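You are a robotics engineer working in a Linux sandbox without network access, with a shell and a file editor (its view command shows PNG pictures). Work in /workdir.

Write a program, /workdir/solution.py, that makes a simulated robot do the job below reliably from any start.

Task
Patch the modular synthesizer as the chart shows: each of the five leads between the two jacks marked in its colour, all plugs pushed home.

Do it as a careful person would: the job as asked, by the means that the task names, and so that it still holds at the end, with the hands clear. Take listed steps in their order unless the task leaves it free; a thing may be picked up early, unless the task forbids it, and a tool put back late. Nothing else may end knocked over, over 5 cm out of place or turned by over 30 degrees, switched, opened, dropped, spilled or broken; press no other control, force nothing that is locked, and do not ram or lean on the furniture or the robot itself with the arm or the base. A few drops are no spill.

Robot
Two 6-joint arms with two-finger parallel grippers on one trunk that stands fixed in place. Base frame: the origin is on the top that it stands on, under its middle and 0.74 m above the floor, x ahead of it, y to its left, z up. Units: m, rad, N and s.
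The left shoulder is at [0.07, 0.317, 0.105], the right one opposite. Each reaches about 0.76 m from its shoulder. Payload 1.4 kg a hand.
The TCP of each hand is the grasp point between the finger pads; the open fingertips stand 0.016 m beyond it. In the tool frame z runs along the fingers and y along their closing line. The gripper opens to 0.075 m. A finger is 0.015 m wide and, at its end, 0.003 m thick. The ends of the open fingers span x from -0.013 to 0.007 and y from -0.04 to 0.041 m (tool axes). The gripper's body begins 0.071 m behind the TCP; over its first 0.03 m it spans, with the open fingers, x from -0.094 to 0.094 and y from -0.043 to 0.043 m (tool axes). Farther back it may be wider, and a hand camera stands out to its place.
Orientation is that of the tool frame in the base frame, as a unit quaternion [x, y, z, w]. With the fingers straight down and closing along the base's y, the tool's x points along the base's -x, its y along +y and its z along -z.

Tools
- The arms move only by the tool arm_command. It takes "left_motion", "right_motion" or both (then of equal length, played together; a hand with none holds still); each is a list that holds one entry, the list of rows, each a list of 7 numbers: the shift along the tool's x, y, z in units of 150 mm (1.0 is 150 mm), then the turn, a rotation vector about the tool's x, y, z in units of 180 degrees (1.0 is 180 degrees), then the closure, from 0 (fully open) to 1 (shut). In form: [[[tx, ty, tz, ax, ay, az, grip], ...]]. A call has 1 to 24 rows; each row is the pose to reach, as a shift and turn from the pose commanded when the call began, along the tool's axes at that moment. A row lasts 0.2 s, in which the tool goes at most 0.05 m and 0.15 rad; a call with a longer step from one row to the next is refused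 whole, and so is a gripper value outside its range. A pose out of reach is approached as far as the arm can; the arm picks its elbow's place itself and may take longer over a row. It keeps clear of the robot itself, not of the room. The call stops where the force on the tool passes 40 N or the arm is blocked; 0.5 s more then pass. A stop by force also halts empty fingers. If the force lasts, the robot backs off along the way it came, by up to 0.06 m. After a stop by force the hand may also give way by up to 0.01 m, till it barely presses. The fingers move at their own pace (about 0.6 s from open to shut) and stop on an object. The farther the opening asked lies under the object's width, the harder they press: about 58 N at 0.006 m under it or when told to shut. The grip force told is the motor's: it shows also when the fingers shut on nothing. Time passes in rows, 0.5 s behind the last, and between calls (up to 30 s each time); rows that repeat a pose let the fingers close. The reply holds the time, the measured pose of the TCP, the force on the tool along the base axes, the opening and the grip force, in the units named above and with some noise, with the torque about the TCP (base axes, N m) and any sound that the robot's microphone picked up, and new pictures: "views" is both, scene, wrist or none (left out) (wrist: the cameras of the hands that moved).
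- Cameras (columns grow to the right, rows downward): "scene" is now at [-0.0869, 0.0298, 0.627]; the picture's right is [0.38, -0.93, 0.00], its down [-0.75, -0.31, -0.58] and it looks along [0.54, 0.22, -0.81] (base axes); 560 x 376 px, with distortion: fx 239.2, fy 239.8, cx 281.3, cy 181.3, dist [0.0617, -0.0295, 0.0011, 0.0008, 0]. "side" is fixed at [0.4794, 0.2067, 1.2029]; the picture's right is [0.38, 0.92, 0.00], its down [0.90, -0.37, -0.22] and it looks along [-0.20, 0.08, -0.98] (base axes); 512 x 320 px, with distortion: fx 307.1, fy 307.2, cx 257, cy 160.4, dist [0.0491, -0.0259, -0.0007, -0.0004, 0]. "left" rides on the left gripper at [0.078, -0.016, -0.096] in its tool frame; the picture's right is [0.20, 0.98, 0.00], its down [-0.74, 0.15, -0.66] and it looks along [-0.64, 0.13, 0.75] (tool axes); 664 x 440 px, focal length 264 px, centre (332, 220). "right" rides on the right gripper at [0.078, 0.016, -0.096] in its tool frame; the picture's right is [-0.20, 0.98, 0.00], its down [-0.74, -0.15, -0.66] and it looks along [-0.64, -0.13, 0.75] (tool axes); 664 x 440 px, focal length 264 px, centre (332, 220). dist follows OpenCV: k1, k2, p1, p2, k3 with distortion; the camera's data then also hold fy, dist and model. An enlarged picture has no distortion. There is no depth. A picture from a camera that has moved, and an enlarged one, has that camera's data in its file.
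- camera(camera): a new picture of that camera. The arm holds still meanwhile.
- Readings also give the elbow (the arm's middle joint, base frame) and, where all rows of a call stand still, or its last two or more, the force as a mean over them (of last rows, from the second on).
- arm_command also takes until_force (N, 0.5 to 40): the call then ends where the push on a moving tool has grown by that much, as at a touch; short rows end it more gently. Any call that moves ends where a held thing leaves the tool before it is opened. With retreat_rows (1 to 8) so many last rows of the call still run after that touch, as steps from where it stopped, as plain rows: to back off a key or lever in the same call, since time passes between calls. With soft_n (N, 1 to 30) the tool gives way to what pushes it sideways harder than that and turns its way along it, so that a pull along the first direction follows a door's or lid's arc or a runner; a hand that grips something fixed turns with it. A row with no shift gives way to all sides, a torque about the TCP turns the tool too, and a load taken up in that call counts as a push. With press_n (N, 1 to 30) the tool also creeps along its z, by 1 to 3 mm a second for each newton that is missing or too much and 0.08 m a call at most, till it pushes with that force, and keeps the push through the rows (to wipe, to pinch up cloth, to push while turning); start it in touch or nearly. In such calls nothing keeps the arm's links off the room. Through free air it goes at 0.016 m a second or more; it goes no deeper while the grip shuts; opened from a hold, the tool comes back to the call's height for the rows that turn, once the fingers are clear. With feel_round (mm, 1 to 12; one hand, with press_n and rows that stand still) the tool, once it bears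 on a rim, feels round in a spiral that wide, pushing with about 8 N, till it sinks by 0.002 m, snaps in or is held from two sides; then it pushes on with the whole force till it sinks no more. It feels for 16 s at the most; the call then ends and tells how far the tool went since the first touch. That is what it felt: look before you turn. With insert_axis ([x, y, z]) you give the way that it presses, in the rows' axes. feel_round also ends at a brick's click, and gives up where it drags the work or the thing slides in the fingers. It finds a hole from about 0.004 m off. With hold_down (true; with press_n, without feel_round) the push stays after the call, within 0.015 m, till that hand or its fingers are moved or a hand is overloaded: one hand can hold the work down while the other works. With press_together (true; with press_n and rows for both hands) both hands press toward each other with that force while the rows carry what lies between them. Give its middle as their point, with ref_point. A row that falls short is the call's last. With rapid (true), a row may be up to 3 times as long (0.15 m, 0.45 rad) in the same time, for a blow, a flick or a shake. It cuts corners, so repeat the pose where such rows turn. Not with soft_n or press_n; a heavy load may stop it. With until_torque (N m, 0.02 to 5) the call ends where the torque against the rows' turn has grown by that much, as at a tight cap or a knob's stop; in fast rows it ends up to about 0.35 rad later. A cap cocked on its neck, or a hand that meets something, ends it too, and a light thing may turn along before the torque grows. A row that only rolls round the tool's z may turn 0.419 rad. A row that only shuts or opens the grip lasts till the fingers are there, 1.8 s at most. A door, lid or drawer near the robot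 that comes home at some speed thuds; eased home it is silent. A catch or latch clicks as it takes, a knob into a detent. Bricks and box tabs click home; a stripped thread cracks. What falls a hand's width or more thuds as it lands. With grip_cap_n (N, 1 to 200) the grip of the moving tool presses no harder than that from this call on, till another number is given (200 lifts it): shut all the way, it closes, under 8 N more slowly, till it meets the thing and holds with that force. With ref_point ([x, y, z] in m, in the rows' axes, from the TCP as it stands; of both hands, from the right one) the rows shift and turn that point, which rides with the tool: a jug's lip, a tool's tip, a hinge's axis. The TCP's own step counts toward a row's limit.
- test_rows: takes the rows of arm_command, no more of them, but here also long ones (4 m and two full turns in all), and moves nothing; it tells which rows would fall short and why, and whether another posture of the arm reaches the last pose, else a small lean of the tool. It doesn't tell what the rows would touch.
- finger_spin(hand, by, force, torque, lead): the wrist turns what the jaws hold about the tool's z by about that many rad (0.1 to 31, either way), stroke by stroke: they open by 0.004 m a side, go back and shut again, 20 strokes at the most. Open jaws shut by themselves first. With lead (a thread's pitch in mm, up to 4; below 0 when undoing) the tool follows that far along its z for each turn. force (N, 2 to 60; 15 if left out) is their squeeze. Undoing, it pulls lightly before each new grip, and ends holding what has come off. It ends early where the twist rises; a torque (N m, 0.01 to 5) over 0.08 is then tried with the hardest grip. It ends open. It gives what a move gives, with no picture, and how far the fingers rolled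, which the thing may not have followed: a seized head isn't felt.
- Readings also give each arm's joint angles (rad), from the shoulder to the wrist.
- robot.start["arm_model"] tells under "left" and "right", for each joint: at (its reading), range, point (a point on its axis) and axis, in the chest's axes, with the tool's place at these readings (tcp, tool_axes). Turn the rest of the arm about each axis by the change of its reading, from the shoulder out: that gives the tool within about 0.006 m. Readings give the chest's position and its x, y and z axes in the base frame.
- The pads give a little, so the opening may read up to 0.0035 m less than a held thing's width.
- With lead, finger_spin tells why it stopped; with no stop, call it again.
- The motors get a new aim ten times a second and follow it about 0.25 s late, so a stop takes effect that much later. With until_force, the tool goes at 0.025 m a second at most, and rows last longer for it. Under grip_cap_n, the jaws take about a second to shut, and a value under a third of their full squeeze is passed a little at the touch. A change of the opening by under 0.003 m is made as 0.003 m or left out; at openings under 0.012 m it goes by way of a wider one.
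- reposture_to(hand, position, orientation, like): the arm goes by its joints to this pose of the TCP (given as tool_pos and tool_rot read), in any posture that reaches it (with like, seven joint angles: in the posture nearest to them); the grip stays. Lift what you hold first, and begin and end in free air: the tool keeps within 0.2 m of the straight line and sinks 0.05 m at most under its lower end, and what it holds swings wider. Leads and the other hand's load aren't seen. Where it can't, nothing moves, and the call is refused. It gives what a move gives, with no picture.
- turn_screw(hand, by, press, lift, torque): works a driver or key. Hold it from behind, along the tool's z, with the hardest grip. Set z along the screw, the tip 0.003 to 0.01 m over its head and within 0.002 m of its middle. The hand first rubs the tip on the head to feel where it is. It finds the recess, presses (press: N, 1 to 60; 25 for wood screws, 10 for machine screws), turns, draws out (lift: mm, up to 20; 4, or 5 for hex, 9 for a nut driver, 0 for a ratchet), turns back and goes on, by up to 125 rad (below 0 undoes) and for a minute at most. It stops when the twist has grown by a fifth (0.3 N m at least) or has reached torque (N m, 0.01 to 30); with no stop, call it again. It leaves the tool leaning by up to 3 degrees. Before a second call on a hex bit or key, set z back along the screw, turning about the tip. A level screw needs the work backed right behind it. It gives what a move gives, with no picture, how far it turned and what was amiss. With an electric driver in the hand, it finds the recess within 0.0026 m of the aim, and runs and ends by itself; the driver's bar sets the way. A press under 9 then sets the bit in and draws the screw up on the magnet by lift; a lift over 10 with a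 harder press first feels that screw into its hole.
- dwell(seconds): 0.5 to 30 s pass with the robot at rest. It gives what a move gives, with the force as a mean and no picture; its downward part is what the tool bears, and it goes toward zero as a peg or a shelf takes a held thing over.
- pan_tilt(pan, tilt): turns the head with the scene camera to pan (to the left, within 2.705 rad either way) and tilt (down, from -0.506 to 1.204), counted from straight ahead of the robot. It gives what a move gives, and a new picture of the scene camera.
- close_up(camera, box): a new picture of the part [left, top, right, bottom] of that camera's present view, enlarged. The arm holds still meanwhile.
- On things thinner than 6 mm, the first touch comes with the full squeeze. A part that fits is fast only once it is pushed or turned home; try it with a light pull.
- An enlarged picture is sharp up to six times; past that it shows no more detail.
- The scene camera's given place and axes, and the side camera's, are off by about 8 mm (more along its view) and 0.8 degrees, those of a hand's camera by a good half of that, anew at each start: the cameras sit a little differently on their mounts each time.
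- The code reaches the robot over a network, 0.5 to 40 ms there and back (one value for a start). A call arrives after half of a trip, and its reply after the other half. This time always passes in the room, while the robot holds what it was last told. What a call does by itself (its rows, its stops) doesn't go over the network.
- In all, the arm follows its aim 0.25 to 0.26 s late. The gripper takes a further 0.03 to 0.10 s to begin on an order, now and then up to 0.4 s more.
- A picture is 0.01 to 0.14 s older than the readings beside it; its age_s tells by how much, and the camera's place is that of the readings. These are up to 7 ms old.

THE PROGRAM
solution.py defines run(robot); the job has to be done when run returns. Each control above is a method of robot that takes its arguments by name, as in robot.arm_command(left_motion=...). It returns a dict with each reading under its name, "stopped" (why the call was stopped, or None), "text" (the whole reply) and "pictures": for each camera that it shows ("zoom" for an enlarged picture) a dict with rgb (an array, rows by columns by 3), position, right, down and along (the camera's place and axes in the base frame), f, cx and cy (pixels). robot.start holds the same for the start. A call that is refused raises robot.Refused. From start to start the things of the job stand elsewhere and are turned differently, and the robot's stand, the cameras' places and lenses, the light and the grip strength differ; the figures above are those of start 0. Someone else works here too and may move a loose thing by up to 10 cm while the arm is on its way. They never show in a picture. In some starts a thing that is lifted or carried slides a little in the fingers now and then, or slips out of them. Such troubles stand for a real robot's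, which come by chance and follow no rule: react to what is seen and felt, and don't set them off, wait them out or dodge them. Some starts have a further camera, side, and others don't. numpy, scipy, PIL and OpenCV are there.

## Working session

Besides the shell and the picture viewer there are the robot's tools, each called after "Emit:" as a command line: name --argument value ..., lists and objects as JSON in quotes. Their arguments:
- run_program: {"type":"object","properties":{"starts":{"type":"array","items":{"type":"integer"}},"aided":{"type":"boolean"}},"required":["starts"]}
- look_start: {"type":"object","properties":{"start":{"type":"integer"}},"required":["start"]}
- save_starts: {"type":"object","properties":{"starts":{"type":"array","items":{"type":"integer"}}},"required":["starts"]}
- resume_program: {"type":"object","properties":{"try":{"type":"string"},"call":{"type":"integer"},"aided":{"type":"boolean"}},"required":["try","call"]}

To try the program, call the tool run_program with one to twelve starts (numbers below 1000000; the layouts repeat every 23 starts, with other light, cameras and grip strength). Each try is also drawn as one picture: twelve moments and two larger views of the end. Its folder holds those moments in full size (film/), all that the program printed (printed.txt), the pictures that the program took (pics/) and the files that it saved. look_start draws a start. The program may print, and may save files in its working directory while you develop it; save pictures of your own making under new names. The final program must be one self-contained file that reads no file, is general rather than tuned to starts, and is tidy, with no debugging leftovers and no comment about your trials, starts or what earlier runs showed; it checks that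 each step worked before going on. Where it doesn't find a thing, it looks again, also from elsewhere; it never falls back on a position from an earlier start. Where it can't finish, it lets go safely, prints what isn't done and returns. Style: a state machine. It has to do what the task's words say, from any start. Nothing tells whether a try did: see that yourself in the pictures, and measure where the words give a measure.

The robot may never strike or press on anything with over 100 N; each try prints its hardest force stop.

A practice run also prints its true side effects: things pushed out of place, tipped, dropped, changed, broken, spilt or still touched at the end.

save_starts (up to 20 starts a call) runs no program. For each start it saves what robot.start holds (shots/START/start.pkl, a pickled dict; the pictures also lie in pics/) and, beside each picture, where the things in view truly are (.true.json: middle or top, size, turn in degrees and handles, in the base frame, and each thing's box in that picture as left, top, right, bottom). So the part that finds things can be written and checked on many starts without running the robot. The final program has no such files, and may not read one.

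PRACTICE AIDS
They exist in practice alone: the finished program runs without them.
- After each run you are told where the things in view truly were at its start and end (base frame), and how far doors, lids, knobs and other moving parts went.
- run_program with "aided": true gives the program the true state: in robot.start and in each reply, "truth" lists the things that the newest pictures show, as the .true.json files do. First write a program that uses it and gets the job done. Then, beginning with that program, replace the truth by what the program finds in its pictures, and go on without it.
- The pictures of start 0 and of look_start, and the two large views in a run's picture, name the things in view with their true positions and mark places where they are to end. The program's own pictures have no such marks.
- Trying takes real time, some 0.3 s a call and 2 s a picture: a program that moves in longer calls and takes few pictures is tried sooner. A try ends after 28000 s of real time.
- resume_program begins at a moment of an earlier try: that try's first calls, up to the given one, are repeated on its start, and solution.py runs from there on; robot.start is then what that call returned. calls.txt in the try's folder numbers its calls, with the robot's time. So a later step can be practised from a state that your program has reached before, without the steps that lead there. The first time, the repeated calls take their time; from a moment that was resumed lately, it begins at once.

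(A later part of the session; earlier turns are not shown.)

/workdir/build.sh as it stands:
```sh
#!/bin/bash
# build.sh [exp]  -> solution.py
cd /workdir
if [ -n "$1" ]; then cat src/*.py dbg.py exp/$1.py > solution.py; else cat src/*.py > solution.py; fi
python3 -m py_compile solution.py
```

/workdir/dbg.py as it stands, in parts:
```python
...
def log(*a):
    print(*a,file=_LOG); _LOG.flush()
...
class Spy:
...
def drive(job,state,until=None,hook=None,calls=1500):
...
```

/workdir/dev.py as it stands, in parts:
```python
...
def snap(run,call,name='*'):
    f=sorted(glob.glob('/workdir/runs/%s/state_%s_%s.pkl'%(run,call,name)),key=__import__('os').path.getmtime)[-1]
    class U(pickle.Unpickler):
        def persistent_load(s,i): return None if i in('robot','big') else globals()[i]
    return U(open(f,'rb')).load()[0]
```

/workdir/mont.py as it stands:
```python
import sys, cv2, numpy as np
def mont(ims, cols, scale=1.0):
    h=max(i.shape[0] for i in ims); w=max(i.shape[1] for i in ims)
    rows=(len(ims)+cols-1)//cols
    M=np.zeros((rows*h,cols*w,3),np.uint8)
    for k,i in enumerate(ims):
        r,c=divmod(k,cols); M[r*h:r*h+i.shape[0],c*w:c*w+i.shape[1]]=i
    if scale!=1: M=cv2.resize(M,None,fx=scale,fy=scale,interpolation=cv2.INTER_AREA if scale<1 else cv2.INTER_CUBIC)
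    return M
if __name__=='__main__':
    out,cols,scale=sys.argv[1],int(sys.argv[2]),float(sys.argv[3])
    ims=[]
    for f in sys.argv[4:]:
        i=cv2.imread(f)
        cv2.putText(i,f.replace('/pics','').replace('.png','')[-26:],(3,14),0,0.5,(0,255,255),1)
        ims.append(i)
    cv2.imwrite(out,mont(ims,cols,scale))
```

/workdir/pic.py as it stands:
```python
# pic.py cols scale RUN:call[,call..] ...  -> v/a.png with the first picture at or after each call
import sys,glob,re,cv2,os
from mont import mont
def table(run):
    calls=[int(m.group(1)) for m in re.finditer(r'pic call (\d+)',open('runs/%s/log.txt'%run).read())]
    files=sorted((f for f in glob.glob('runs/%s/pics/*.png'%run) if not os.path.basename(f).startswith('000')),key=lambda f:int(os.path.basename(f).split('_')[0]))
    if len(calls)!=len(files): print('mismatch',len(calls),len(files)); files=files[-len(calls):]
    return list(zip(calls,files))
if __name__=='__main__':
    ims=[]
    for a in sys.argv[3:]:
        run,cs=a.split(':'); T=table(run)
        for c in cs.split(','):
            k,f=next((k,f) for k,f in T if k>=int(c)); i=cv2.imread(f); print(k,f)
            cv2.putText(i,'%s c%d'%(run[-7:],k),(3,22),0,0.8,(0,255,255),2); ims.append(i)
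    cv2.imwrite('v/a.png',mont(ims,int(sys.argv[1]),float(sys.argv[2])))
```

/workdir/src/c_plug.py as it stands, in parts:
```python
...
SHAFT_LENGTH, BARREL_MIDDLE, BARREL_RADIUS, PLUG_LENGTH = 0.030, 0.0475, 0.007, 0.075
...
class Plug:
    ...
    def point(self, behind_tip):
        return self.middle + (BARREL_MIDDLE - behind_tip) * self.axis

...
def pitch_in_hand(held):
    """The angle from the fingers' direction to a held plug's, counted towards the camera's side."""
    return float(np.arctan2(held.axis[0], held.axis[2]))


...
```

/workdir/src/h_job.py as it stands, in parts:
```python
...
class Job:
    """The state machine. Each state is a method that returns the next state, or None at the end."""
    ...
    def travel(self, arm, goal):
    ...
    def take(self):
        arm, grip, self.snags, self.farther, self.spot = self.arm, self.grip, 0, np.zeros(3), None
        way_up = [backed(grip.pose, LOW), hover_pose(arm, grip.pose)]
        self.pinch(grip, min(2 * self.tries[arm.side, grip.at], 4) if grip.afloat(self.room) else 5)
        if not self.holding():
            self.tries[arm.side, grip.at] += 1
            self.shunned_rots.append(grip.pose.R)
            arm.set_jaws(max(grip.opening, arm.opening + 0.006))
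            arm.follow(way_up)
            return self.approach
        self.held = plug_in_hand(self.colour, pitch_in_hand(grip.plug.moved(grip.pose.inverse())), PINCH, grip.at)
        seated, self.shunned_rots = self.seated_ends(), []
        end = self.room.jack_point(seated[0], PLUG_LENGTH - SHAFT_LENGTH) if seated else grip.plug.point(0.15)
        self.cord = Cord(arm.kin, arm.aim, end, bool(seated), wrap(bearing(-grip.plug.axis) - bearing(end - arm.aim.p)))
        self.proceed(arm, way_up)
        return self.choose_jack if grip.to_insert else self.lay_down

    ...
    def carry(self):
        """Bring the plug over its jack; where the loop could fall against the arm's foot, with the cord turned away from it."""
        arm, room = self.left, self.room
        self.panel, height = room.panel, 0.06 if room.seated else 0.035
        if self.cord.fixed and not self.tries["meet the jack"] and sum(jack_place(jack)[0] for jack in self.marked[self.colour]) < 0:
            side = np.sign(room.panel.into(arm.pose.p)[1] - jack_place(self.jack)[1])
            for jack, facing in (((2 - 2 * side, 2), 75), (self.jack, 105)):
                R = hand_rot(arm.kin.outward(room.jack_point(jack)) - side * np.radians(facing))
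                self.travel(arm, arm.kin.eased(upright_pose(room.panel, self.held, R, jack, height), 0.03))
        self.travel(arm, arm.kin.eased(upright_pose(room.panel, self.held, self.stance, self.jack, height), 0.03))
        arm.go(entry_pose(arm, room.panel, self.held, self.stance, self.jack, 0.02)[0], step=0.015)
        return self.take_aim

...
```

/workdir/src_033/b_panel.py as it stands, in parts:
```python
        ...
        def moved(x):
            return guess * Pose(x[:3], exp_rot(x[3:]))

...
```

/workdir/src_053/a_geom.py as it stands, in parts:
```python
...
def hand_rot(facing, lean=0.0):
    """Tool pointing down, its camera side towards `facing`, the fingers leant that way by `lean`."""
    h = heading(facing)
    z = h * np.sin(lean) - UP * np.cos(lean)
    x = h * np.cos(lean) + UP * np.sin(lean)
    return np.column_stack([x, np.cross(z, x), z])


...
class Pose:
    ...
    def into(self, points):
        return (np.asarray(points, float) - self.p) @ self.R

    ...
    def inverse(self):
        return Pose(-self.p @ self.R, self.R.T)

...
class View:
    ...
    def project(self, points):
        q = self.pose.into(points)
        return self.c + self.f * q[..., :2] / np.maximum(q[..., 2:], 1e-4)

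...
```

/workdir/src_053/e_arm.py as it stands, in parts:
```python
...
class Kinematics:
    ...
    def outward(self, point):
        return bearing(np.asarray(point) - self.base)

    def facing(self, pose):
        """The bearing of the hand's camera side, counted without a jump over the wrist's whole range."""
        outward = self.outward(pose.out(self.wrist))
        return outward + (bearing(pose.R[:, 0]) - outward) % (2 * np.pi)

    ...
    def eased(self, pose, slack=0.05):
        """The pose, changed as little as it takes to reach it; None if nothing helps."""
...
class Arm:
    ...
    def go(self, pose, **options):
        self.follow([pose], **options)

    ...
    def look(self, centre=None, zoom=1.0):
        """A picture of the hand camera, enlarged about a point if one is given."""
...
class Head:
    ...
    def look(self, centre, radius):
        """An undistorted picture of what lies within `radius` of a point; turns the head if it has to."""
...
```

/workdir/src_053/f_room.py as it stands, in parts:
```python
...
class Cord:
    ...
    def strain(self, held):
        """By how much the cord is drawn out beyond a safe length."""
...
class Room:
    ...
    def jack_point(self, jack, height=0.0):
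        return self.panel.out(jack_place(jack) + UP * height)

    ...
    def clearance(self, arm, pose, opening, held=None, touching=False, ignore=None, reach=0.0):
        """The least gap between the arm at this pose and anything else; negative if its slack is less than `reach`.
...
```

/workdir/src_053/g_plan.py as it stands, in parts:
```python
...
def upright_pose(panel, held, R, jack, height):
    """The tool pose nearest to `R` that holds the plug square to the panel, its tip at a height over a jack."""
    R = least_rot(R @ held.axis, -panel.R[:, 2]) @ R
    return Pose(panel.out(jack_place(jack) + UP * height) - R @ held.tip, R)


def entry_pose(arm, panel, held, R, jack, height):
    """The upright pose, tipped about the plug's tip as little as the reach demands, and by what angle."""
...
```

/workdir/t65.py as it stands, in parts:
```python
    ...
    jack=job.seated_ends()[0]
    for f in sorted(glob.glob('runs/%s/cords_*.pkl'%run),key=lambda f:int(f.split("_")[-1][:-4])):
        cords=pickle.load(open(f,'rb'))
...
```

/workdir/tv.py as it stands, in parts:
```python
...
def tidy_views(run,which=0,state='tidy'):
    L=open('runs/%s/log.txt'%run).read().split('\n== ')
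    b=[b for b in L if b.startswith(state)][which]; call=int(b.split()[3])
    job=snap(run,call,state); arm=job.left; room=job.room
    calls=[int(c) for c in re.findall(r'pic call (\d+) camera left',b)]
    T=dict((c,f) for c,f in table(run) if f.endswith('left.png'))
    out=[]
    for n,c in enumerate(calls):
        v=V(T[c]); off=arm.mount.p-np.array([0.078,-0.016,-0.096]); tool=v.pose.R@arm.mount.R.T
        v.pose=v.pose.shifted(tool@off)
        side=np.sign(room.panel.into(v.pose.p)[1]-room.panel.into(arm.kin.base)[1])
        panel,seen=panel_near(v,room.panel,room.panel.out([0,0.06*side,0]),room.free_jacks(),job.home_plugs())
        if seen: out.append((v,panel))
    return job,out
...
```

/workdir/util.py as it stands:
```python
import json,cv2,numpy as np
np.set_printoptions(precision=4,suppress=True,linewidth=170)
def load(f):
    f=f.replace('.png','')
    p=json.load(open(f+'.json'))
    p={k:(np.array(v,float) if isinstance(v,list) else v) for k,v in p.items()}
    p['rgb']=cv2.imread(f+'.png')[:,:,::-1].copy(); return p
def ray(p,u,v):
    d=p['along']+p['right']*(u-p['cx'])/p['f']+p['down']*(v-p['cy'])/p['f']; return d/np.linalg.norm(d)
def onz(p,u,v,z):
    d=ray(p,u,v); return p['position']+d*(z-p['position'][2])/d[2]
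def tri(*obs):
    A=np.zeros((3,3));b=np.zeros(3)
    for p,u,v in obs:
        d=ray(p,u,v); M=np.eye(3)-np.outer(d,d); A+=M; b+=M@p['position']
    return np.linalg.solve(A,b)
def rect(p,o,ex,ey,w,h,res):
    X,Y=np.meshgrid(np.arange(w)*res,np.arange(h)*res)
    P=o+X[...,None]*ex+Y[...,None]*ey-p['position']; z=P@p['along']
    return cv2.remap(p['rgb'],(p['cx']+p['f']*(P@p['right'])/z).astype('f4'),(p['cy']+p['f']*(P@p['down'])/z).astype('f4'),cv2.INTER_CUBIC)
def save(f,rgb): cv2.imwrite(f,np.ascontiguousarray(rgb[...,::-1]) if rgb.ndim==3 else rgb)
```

```bash
cd /workdir && cat > t77.py <<'E'
# overlay of traces in the tidy views: t77.py VIEWIDX RUN...
from tv import *
ims=[]
for run in sys.argv[2:]:
    fs=sorted(glob.glob('runs/%s/cords_*.pkl'%run),key=lambda f:int(f.split('_')[-1][:-4]))
    B=[b for b in open('runs/%s/log.txt'%run).read().split('\n== ') if b.startswith(('tidy','fetch'))]
    fs=[f for f,b in zip(fs,B) if b.startswith('tidy')]
    for n,f in enumerate(fs):
        job,out=tidy_views(run,n); room=job.room; cords=pickle.load(open(f,'rb'))
        for k in map(int,sys.argv[1].split(',')):
            v,p=out[k]; v.pose=room.panel*p.inverse()*v.pose; im=v.rgb.copy()
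            for (j,c),col in zip(sorted(cords.items()),((0,255,255),(255,0,255))):
                for u in v.project(c): cv2.circle(im,(int(u[0]),int(u[1])),1,col,-1)
            im=(im[90:440,0:330] if k<4 else im[60:410,334:664])[...,::-1].copy(); cv2.putText(im,run[-7:]+' %d'%n,(3,22),0,0.7,(0,0,255),2); ims.append(im)
cv2.imwrite('v/a.png',mont(ims,6,0.95))
E
python3 t77.py 0,2,6 055_start130 055_start95 055_start115
```

```text
(no output)
```

View /workdir/v/a.png

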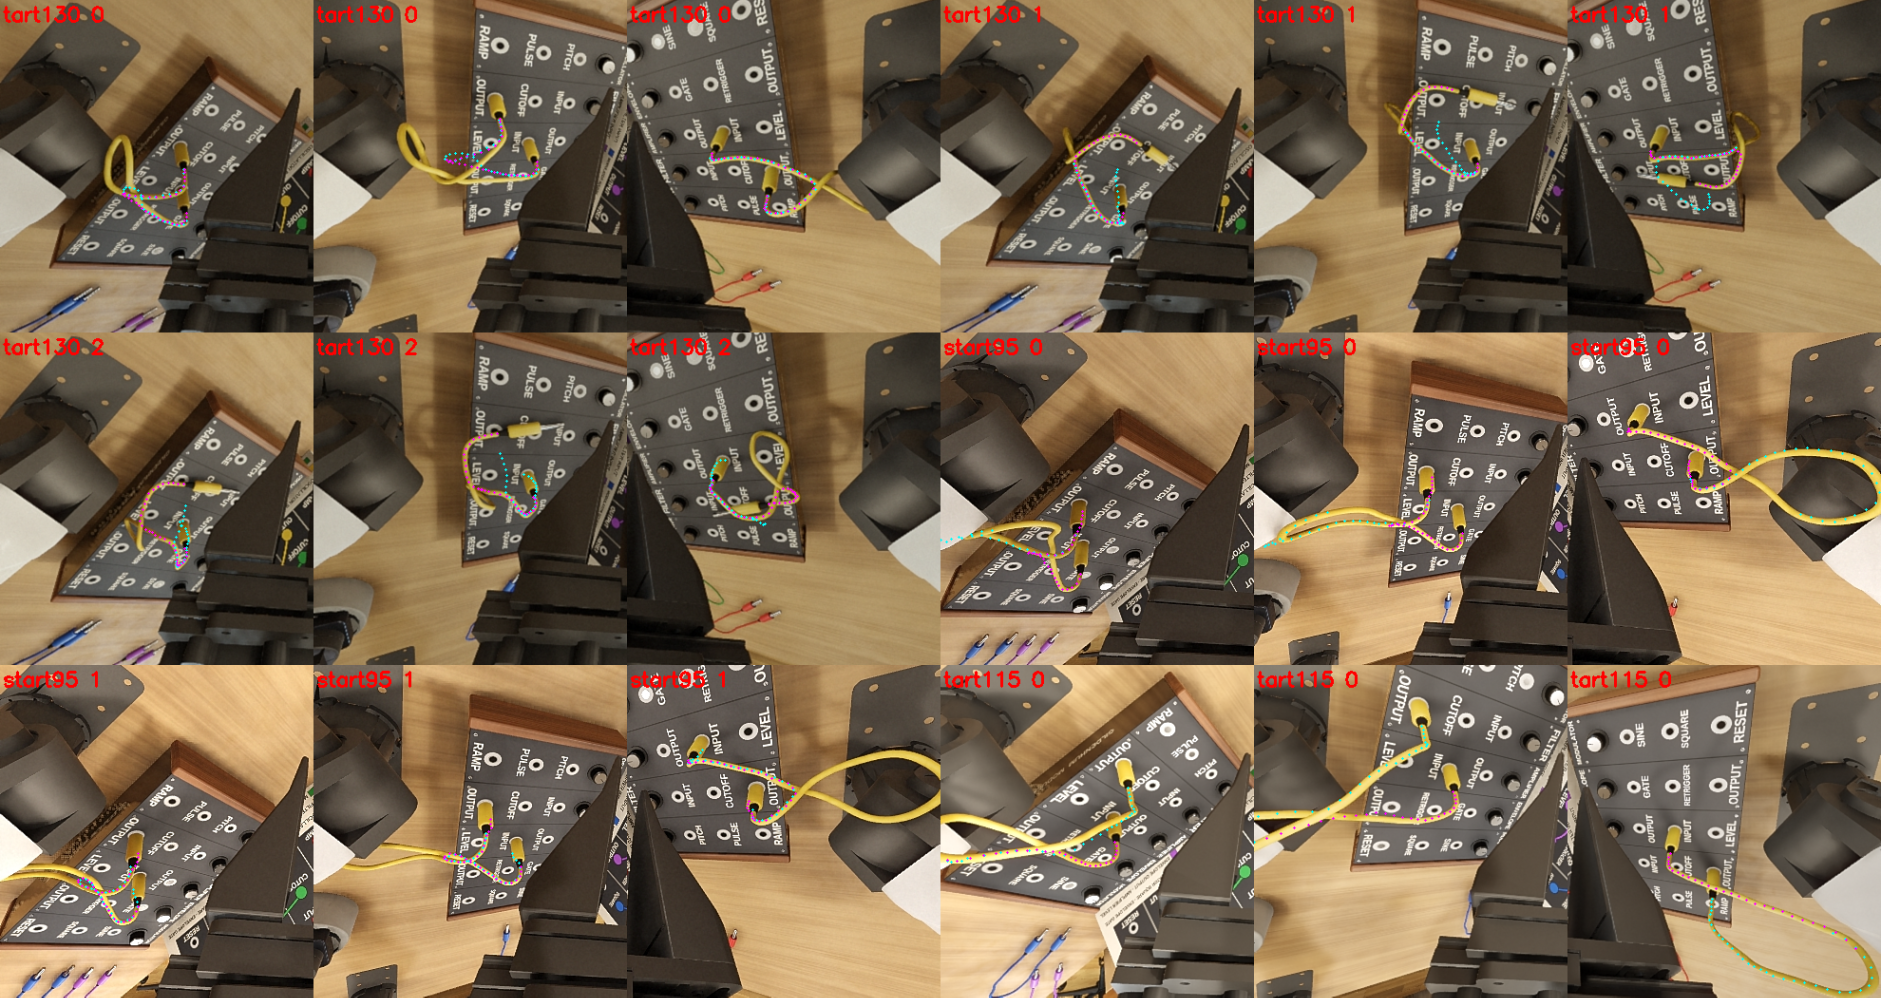

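```bash
cd /workdir && cat > t78.py <<'E'
from dev import *
import re
from pic import table
ims=[]
front={102,109,94,95,96,115,116,124,126,130,135,137}
for d in sorted(sys.argv[1:],key=lambda d:int(d.split('start')[1]) in front):
    run=d.split('/')[-1]; s=int(run.split('start')[1])
    L=open(d+'/log.txt').read().split('\n== ')
    idx=[i for i,b in enumerate(L) if b.startswith('withdraw yellow')]
    if s==100: continue
    def last(name,i): return [b for b in L[:i] if b.startswith(name)][-1]
    b=last('take_aim',idx[1]); job=snap(run,b.split()[3],'take_aim')
    j0=snap(run,last('carry',idx[1]).split()[3],'carry'); j1=snap(run,last('take_aim',idx[0]).split()[3],'take_aim')
    tk=snap(run,last('choose_jack',idx[1]).split()[3],'choose_jack')
    print(run,'FRONT' if s in front else 'back ','first f%d w%d'%(np.degrees(j1.left.kin.facing(j1.left.aim)),np.degrees(j1.cord.winding)),'| take f%d w%d pitch%d'%(np.degrees(tk.left.kin.facing(tk.left.aim)),np.degrees(tk.cord.winding),np.degrees(pitch_in_hand(tk.held))),'| carry p',j0.room.panel.into(j0.left.aim.p).round(2),'f%d w%d'%(np.degrees(j0.left.kin.facing(j0.left.aim)),np.degrees(j0.cord.winding)),'| aim f%d w%d'%(np.degrees(job.left.kin.facing(job.left.aim)),np.degrees(job.cord.winding)))
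    call=int(re.findall(r'pic call (\d+) camera',b)[0])
    f=[f for c,f in table(run) if c==call][0]; i=cv2.imread(f)
    cv2.putText(i,'%d %s'%(s,'F' if s in front else 'b'),(3,40),0,1.4,(0,0,255),3); ims.append(i)
cv2.imwrite('v/a.png',mont(ims,6,0.48))
E
python3 t78.py runs/048_* runs/054_*
```

```text
048_start105 back  first f106 w0 | take f57 w-25 pitch-66 | carry p [-0.1  -0.13  0.01] f180 w139 | aim f139 w196
048_start106 back  first f114 w2 | take f74 w-21 pitch-71 | carry p [-0.11 -0.13  0.01] f183 w131 | aim f229 w-86
048_start111 back  first f104 w0 | take f75 w-10 pitch-76 | carry p [-0.11 -0.1   0.02] f184 w139 | aim f185 w233
048_start97 back  first f112 w11 | take f72 w-14 pitch-76 | carry p [-0.11 -0.13  0.01] f178 w132 | aim f237 w284
048_start98 back  first f111 w3 | take f58 w-44 pitch-83 | carry p [-0.11 -0.13  0.02] f183 w132 | aim f229 w280
048_start99 back  first f103 w-1 | take f43 w-33 pitch-67 | carry p [-0.11 -0.1   0.02] f178 w138 | aim f185 w238
054_start122 back  first f105 w1 | take f45 w-29 pitch-67 | carry p [-0.11 -0.1   0.02] f179 w134 | aim f186 w236
054_start127 back  first f96 w0 | take f59 w-14 pitch-73 | carry p [-0.11 -0.13  0.02] f178 w134 | aim f199 w263
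054_start131 back  first f104 w1 | take f89 w-8 pitch-74 | carry p [-0.11 -0.13  0.02] f179 w125 | aim f222 w275
054_start133 back  first f101 w3 | take f33 w-41 pitch-72 | carry p [-0.11 -0.13  0.01] f178 w125 | aim f226 w275
054_start136 back  first f106 w0 | take f65 w-19 pitch-68 | carry p [-0.11 -0.13  0.02] f180 w133 | aim f230 w286
048_start102 FRONT first f98 w-1 | take f102 w4 pitch-59 | carry p [-0.11 -0.13  0.02] f185 w148 | aim f206 w271
048_start109 FRONT first f126 w27 | take f122 w11 pitch-78 | carry p [ 0.05 -0.19  0.02] f238 w149 | aim f156 w218
048_start94 FRONT first f246 w-15 | take f99 w25 pitch-72 | carry p [-0.11 -0.12  0.02] f179 w134 | aim f107 w156
048_start95 FRONT first f122 w2 | take f83 w-25 pitch-89 | carry p [-0.1  -0.12  0.02] f181 w136 | aim f106 w153
048_start96 FRONT first f91 w-1 | take f20 w-81 pitch-89 | carry p [-0.11 -0.13  0.02] f183 w133 | aim f203 w258
054_start115 FRONT first f124 w27 | take f135 w14 pitch-64 | carry p [ 0.04 -0.2   0.02] f241 w136 | aim f155 w207
054_start116 FRONT first f95 w-2 | take f132 w24 pitch-72 | carry p [ 0.07 -0.2   0.02] f237 w139 | aim f143 w208
054_start124 FRONT first f102 w3 | take f102 w3 pitch-79 | carry p [-0.11 -0.13  0.02] f183 w131 | aim f227 w284
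054_start126 FRONT first f97 w8 | take f148 w32 pitch-60 | carry p [-0.1  -0.13  0.02] f185 w122 | aim f224 w275
054_start130 FRONT first f88 w16 | take f7 w-89 pitch-77 | carry p [-0.1  -0.13  0.02] f181 w118 | aim f139 w182
054_start135 FRONT first f94 w1 | take f166 w48 pitch-70 | carry p [-0.11 -0.13  0.02] f183 w133 | aim f197 w256
054_start137 FRONT first f98 w0 | take f164 w87 pitch-55 | carry p [-0.1  -0.12  0.03] f178 w139 | aim f108 w172
```

View /workdir/v/a.png

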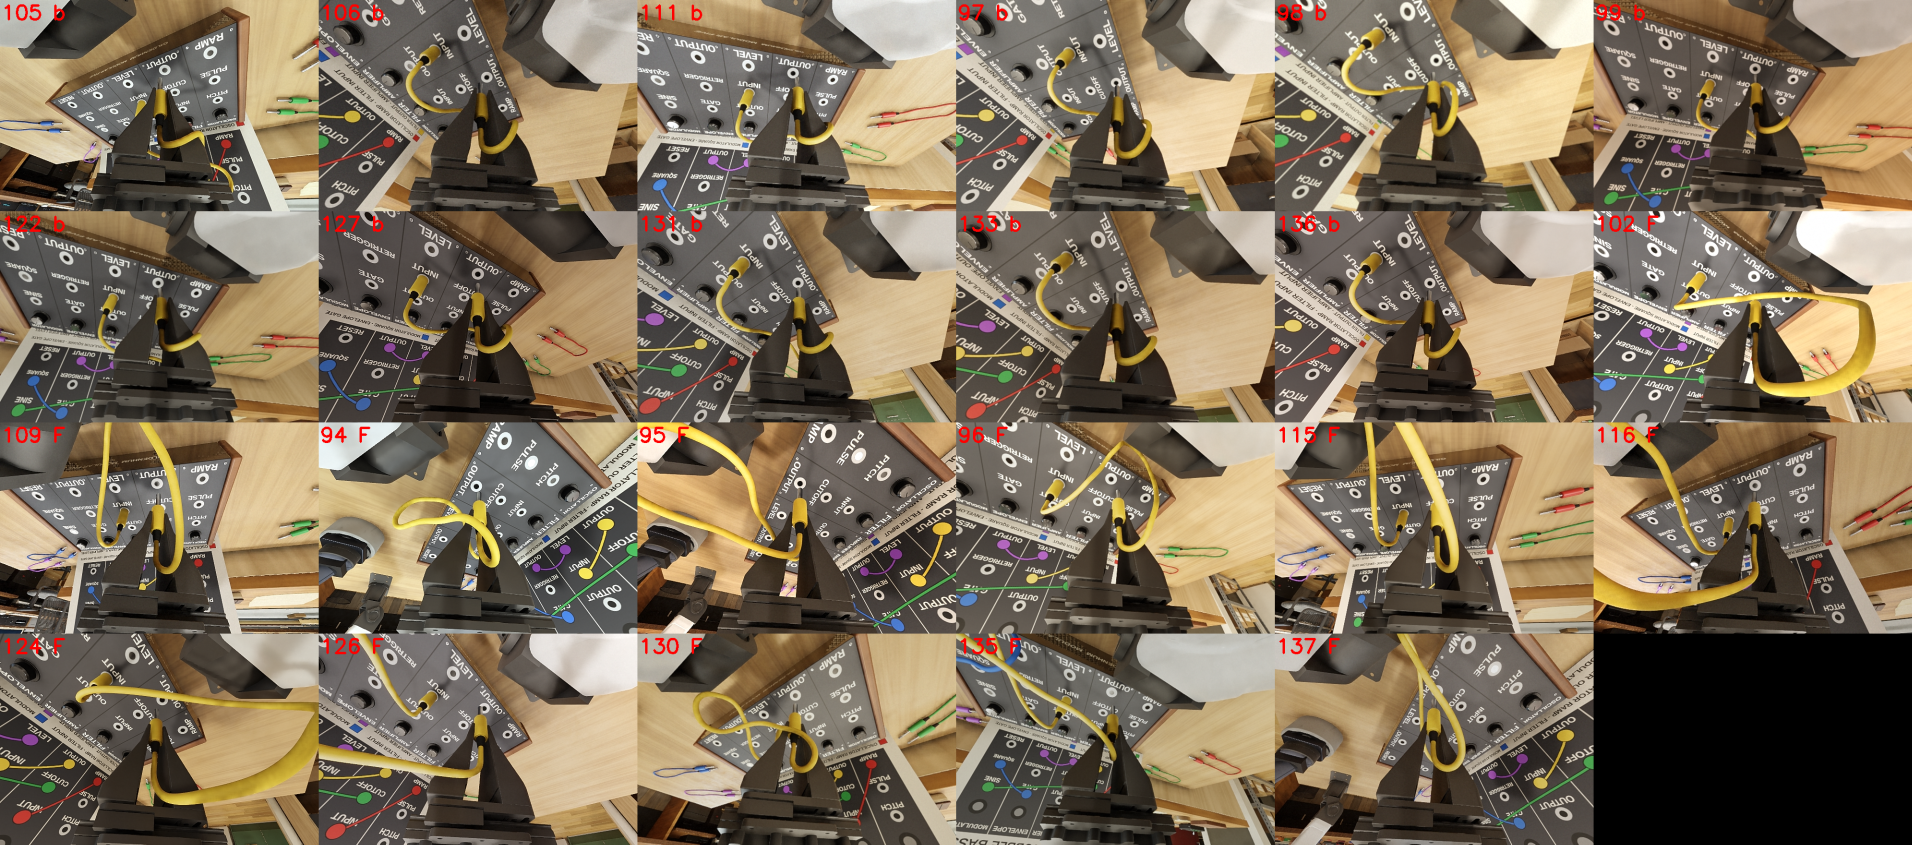

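```bash
cd /workdir && grep -n "def jack_place" -B8 -A4 src/b_panel.py; cat > t79.py <<'E'
from dev import *
for run in ('054_start115','054_start124','054_start135','054_start137'):
    L=open('runs/%s/log.txt'%run).read().split('\n== ')
    idx=[i for i,b in enumerate(L) if b.startswith('withdraw yellow')]
    b=[b for b in L[:idx[1]] if b.startswith('carry')][-1]; job=snap(run,b.split()[3],'carry'); arm=job.left; room=job.room; cord=job.cord
    print(run, room.panel.p)
    for jack,h,facing in (((4,2),0.035,75),((1,2),0.035,105),((4,2),0.08,75),((2,2),0.13,70),((2,2),0.10,70),((0,2),0.07,75),((0,2),0.035,75),((-0.5,1.5),0.035,75),((-1,1.5),0.025,90)):
        R=hand_rot(arm.kin.outward(room.jack_point(jack))+np.radians(facing))
        p0=upright_pose(room.panel,job.held,R,jack,h); p=arm.kin.eased(p0,0.03)
        if p is None: print(jack,h,None); continue
        cord=cord.moved(p); top=room.panel.into(p.out(job.held.point(PLUG_LENGTH)))
        print('  ',jack,h,'top',top.round(3),'tilt %d'%np.degrees(np.arccos(-p.R[2,2])),'f%d w%d strain %.3f dist %.3f gap %.3f'%(np.degrees(arm.kin.facing(p)),np.degrees(cord.winding),cord.strain(job.held),np.linalg.norm(room.panel.out(top)-cord.end),room.clearance(arm,p,0.014,job.held)))
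E
python3 t79.py
```

```text
3-# ------------------------------------------------------------------ the synthesizer's panel
4-
5-COLUMN_PITCH, ROW_PITCH = 0.062, 0.044
6-PANEL_Z, RING_RADIUS = 0.066, 0.008
7-CASE_X, CASE_Y = (-0.067, 0.123), 0.167
8-JACKS = [(column, row) for column in range(5) for row in range(3)]
9-
10-
11:def jack_place(jack):
12-    """A jack in the panel's frame: origin at the middle jack, x away from the robot, y to its left."""
13-    return np.array([(1 - jack[1]) * ROW_PITCH, (2 - jack[0]) * COLUMN_PITCH, 0.0])
14-
15-
054_start115 [0.2051 0.3179 0.066 ]
   (4, 2) 0.035 top [-0.046 -0.121  0.11 ] tilt 12 f27 w-44 strain 0.000 dist 0.145 gap 0.031
   (1, 2) 0.035 top [-0.046  0.061  0.11 ] tilt 7 f142 w196 strain 0.000 dist 0.100 gap 0.030
   (4, 2) 0.08 top [-0.047 -0.118  0.153] tilt 24 f26 w-45 strain 0.000 dist 0.167 gap 0.080
   (2, 2) 0.13 top [-0.035 -0.001  0.2  ] tilt 42 f78 w58 strain 0.000 dist 0.159 gap 0.096
   (2, 2) 0.1 top [-0.044  0.     0.171] tilt 39 f78 w66 strain 0.000 dist 0.134 gap 0.063
   (0, 2) 0.07 top [-0.047  0.121  0.144] tilt 15 f127 w196 strain 0.000 dist 0.164 gap 0.067
   (0, 2) 0.035 top [-0.045  0.123  0.11 ] tilt 4 f128 w197 strain 0.000 dist 0.146 gap 0.030
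   (-0.5, 1.5) 0.035 top [-0.022  0.155  0.11 ] tilt 3 f128 w209 strain 0.000 dist 0.170 gap 0.030
   (-1, 1.5) 0.025 top [-0.022  0.186  0.1  ] tilt 3 f147 w229 strain 0.016 dist 0.195 gap 0.027
054_start124 [0.2134 0.2793 0.066 ]
   (4, 2) 0.035 top [-0.044 -0.123  0.11 ] tilt 2 f23 w-46 strain 0.000 dist 0.146 gap 0.030
   (1, 2) 0.035 top [-0.048  0.062  0.109] tilt 14 f124 w178 strain 0.000 dist 0.102 gap 0.032
   (4, 2) 0.08 top [-0.045 -0.12   0.154] tilt 14 f23 w-46 strain 0.000 dist 0.169 gap 0.077
   (2, 2) 0.13 top [-0.044  0.     0.201] tilt 41 f56 w45 strain 0.000 dist 0.162 gap 0.100
   (2, 2) 0.1 top [-0.052  0.006  0.171] tilt 38 f57 w55 strain 0.000 dist 0.137 gap 0.068
   (0, 2) 0.07 top [-0.049  0.122  0.144] tilt 20 f119 w190 strain 0.000 dist 0.164 gap 0.069
   (0, 2) 0.035 top [-0.046  0.123  0.11 ] tilt 8 f119 w190 strain 0.000 dist 0.147 gap 0.031
   (-0.5, 1.5) 0.035 top [-0.023  0.155  0.11 ] tilt 2 f122 w204 strain 0.000 dist 0.169 gap 0.030
   (-1, 1.5) 0.025 top [-0.022  0.186  0.1  ] tilt 0 f143 w227 strain 0.018 dist 0.195 gap 0.027
054_start135 [0.2041 0.2222 0.066 ]
   (4, 2) 0.035 top [-0.044 -0.124  0.11 ] tilt 0 f12 w-54 strain 0.000 dist 0.147 gap 0.030
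   (1, 2) 0.035 top [-0.047  0.064  0.109] tilt 20 f92 w147 strain 0.000 dist 0.102 gap 0.034
   (4, 2) 0.08 top [-0.044 -0.122  0.155] tilt 11 f13 w-54 strain 0.000 dist 0.170 gap 0.060
   (2, 2) 0.13 top [-0.047  0.006  0.202] tilt 41 f30 w30 strain 0.000 dist 0.164 gap 0.106
   (2, 2) 0.1 top [-0.046  0.005  0.173] tilt 35 f30 w30 strain 0.000 dist 0.136 gap 0.075
   (0, 2) 0.07 top [-0.039  0.124  0.143] tilt 32 f98 w174 strain 0.000 dist 0.162 gap 0.075
   (0, 2) 0.035 top [-0.049  0.124  0.108] tilt 29 f98 w170 strain 0.000 dist 0.148 gap 0.038
   (-0.5, 1.5) 0.035 top [-0.024  0.155  0.11 ] tilt 14 f108 w192 strain 0.000 dist 0.169 gap 0.032
   (-1, 1.5) 0.025 top [-0.023  0.186  0.1  ] tilt 5 f134 w219 strain 0.013 dist 0.195 gap 0.029
054_start137 [0.2204 0.2043 0.066 ]
   (4, 2) 0.035 top [-0.044 -0.124  0.11 ] tilt 3 f12 w-43 strain 0.000 dist 0.147 gap 0.030
   (1, 2) 0.035 top [-0.046  0.063  0.109] tilt 14 f88 w151 strain 0.000 dist 0.101 gap 0.031
   (4, 2) 0.08 top [-0.045 -0.122  0.155] tilt 12 f11 w-44 strain 0.000 dist 0.170 gap 0.056
   (2, 2) 0.13 top [-0.048  0.005  0.203] tilt 36 f29 w37 strain 0.000 dist 0.165 gap 0.099
   (2, 2) 0.1 top [-0.047  0.004  0.174] tilt 30 f29 w37 strain 0.000 dist 0.137 gap 0.068
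   (0, 2) 0.07 top [-0.049  0.124  0.143] tilt 30 f86 w167 strain 0.000 dist 0.166 gap 0.073
   (0, 2) 0.035 top [-0.047  0.124  0.109] tilt 18 f87 w168 strain 0.000 dist 0.148 gap 0.033
   (-0.5, 1.5) 0.035 top [-0.024  0.155  0.11 ] tilt 9 f97 w191 strain 0.000 dist 0.169 gap 0.031
   (-1, 1.5) 0.025 top [-0.022  0.186  0.1  ] tilt 3 f122 w218 strain 0.010 dist 0.195 gap 0.027
```

```bash
cd /workdir && cat > exp/car.py <<'E'
WAY=[((4,2),0.08,160),((2,2),0.13,110),((0,2),0.08,75),((-0.6,1.4),0.035,75)]
def carry(self):
    arm, room = self.left, self.room
    self.panel, height = room.panel, 0.06 if room.seated else 0.035
    if self.cord.fixed and not self.tries["meet the jack"]:
        for jack, h, facing in WAY:
            R = hand_rot(arm.kin.outward(room.jack_point(jack)) + np.radians(facing))
            self.travel(arm, arm.kin.eased(upright_pose(room.panel, self.held, R, jack, h), 0.03))
            log('      way',jack,'w%d'%np.degrees(self.cord.winding)); arm.look()
        height=0.03
    self.travel(arm, arm.kin.eased(upright_pose(room.panel, self.held, self.stance, self.jack, height), 0.03))
    arm.go(entry_pose(arm, room.panel, self.held, self.stance, self.jack, 0.02)[0], step=0.015)
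    return self.take_aim
Job.carry=carry
def run(robot):
    job=Job(Spy(robot)); drive(job,job.survey,hook=peek,until=lambda j,n: len(j.home)>=2 and n=='lift_clear' or sum(j.hitches.values())>=4,calls=330)
E
./build.sh car
```

```text
(no output)
```

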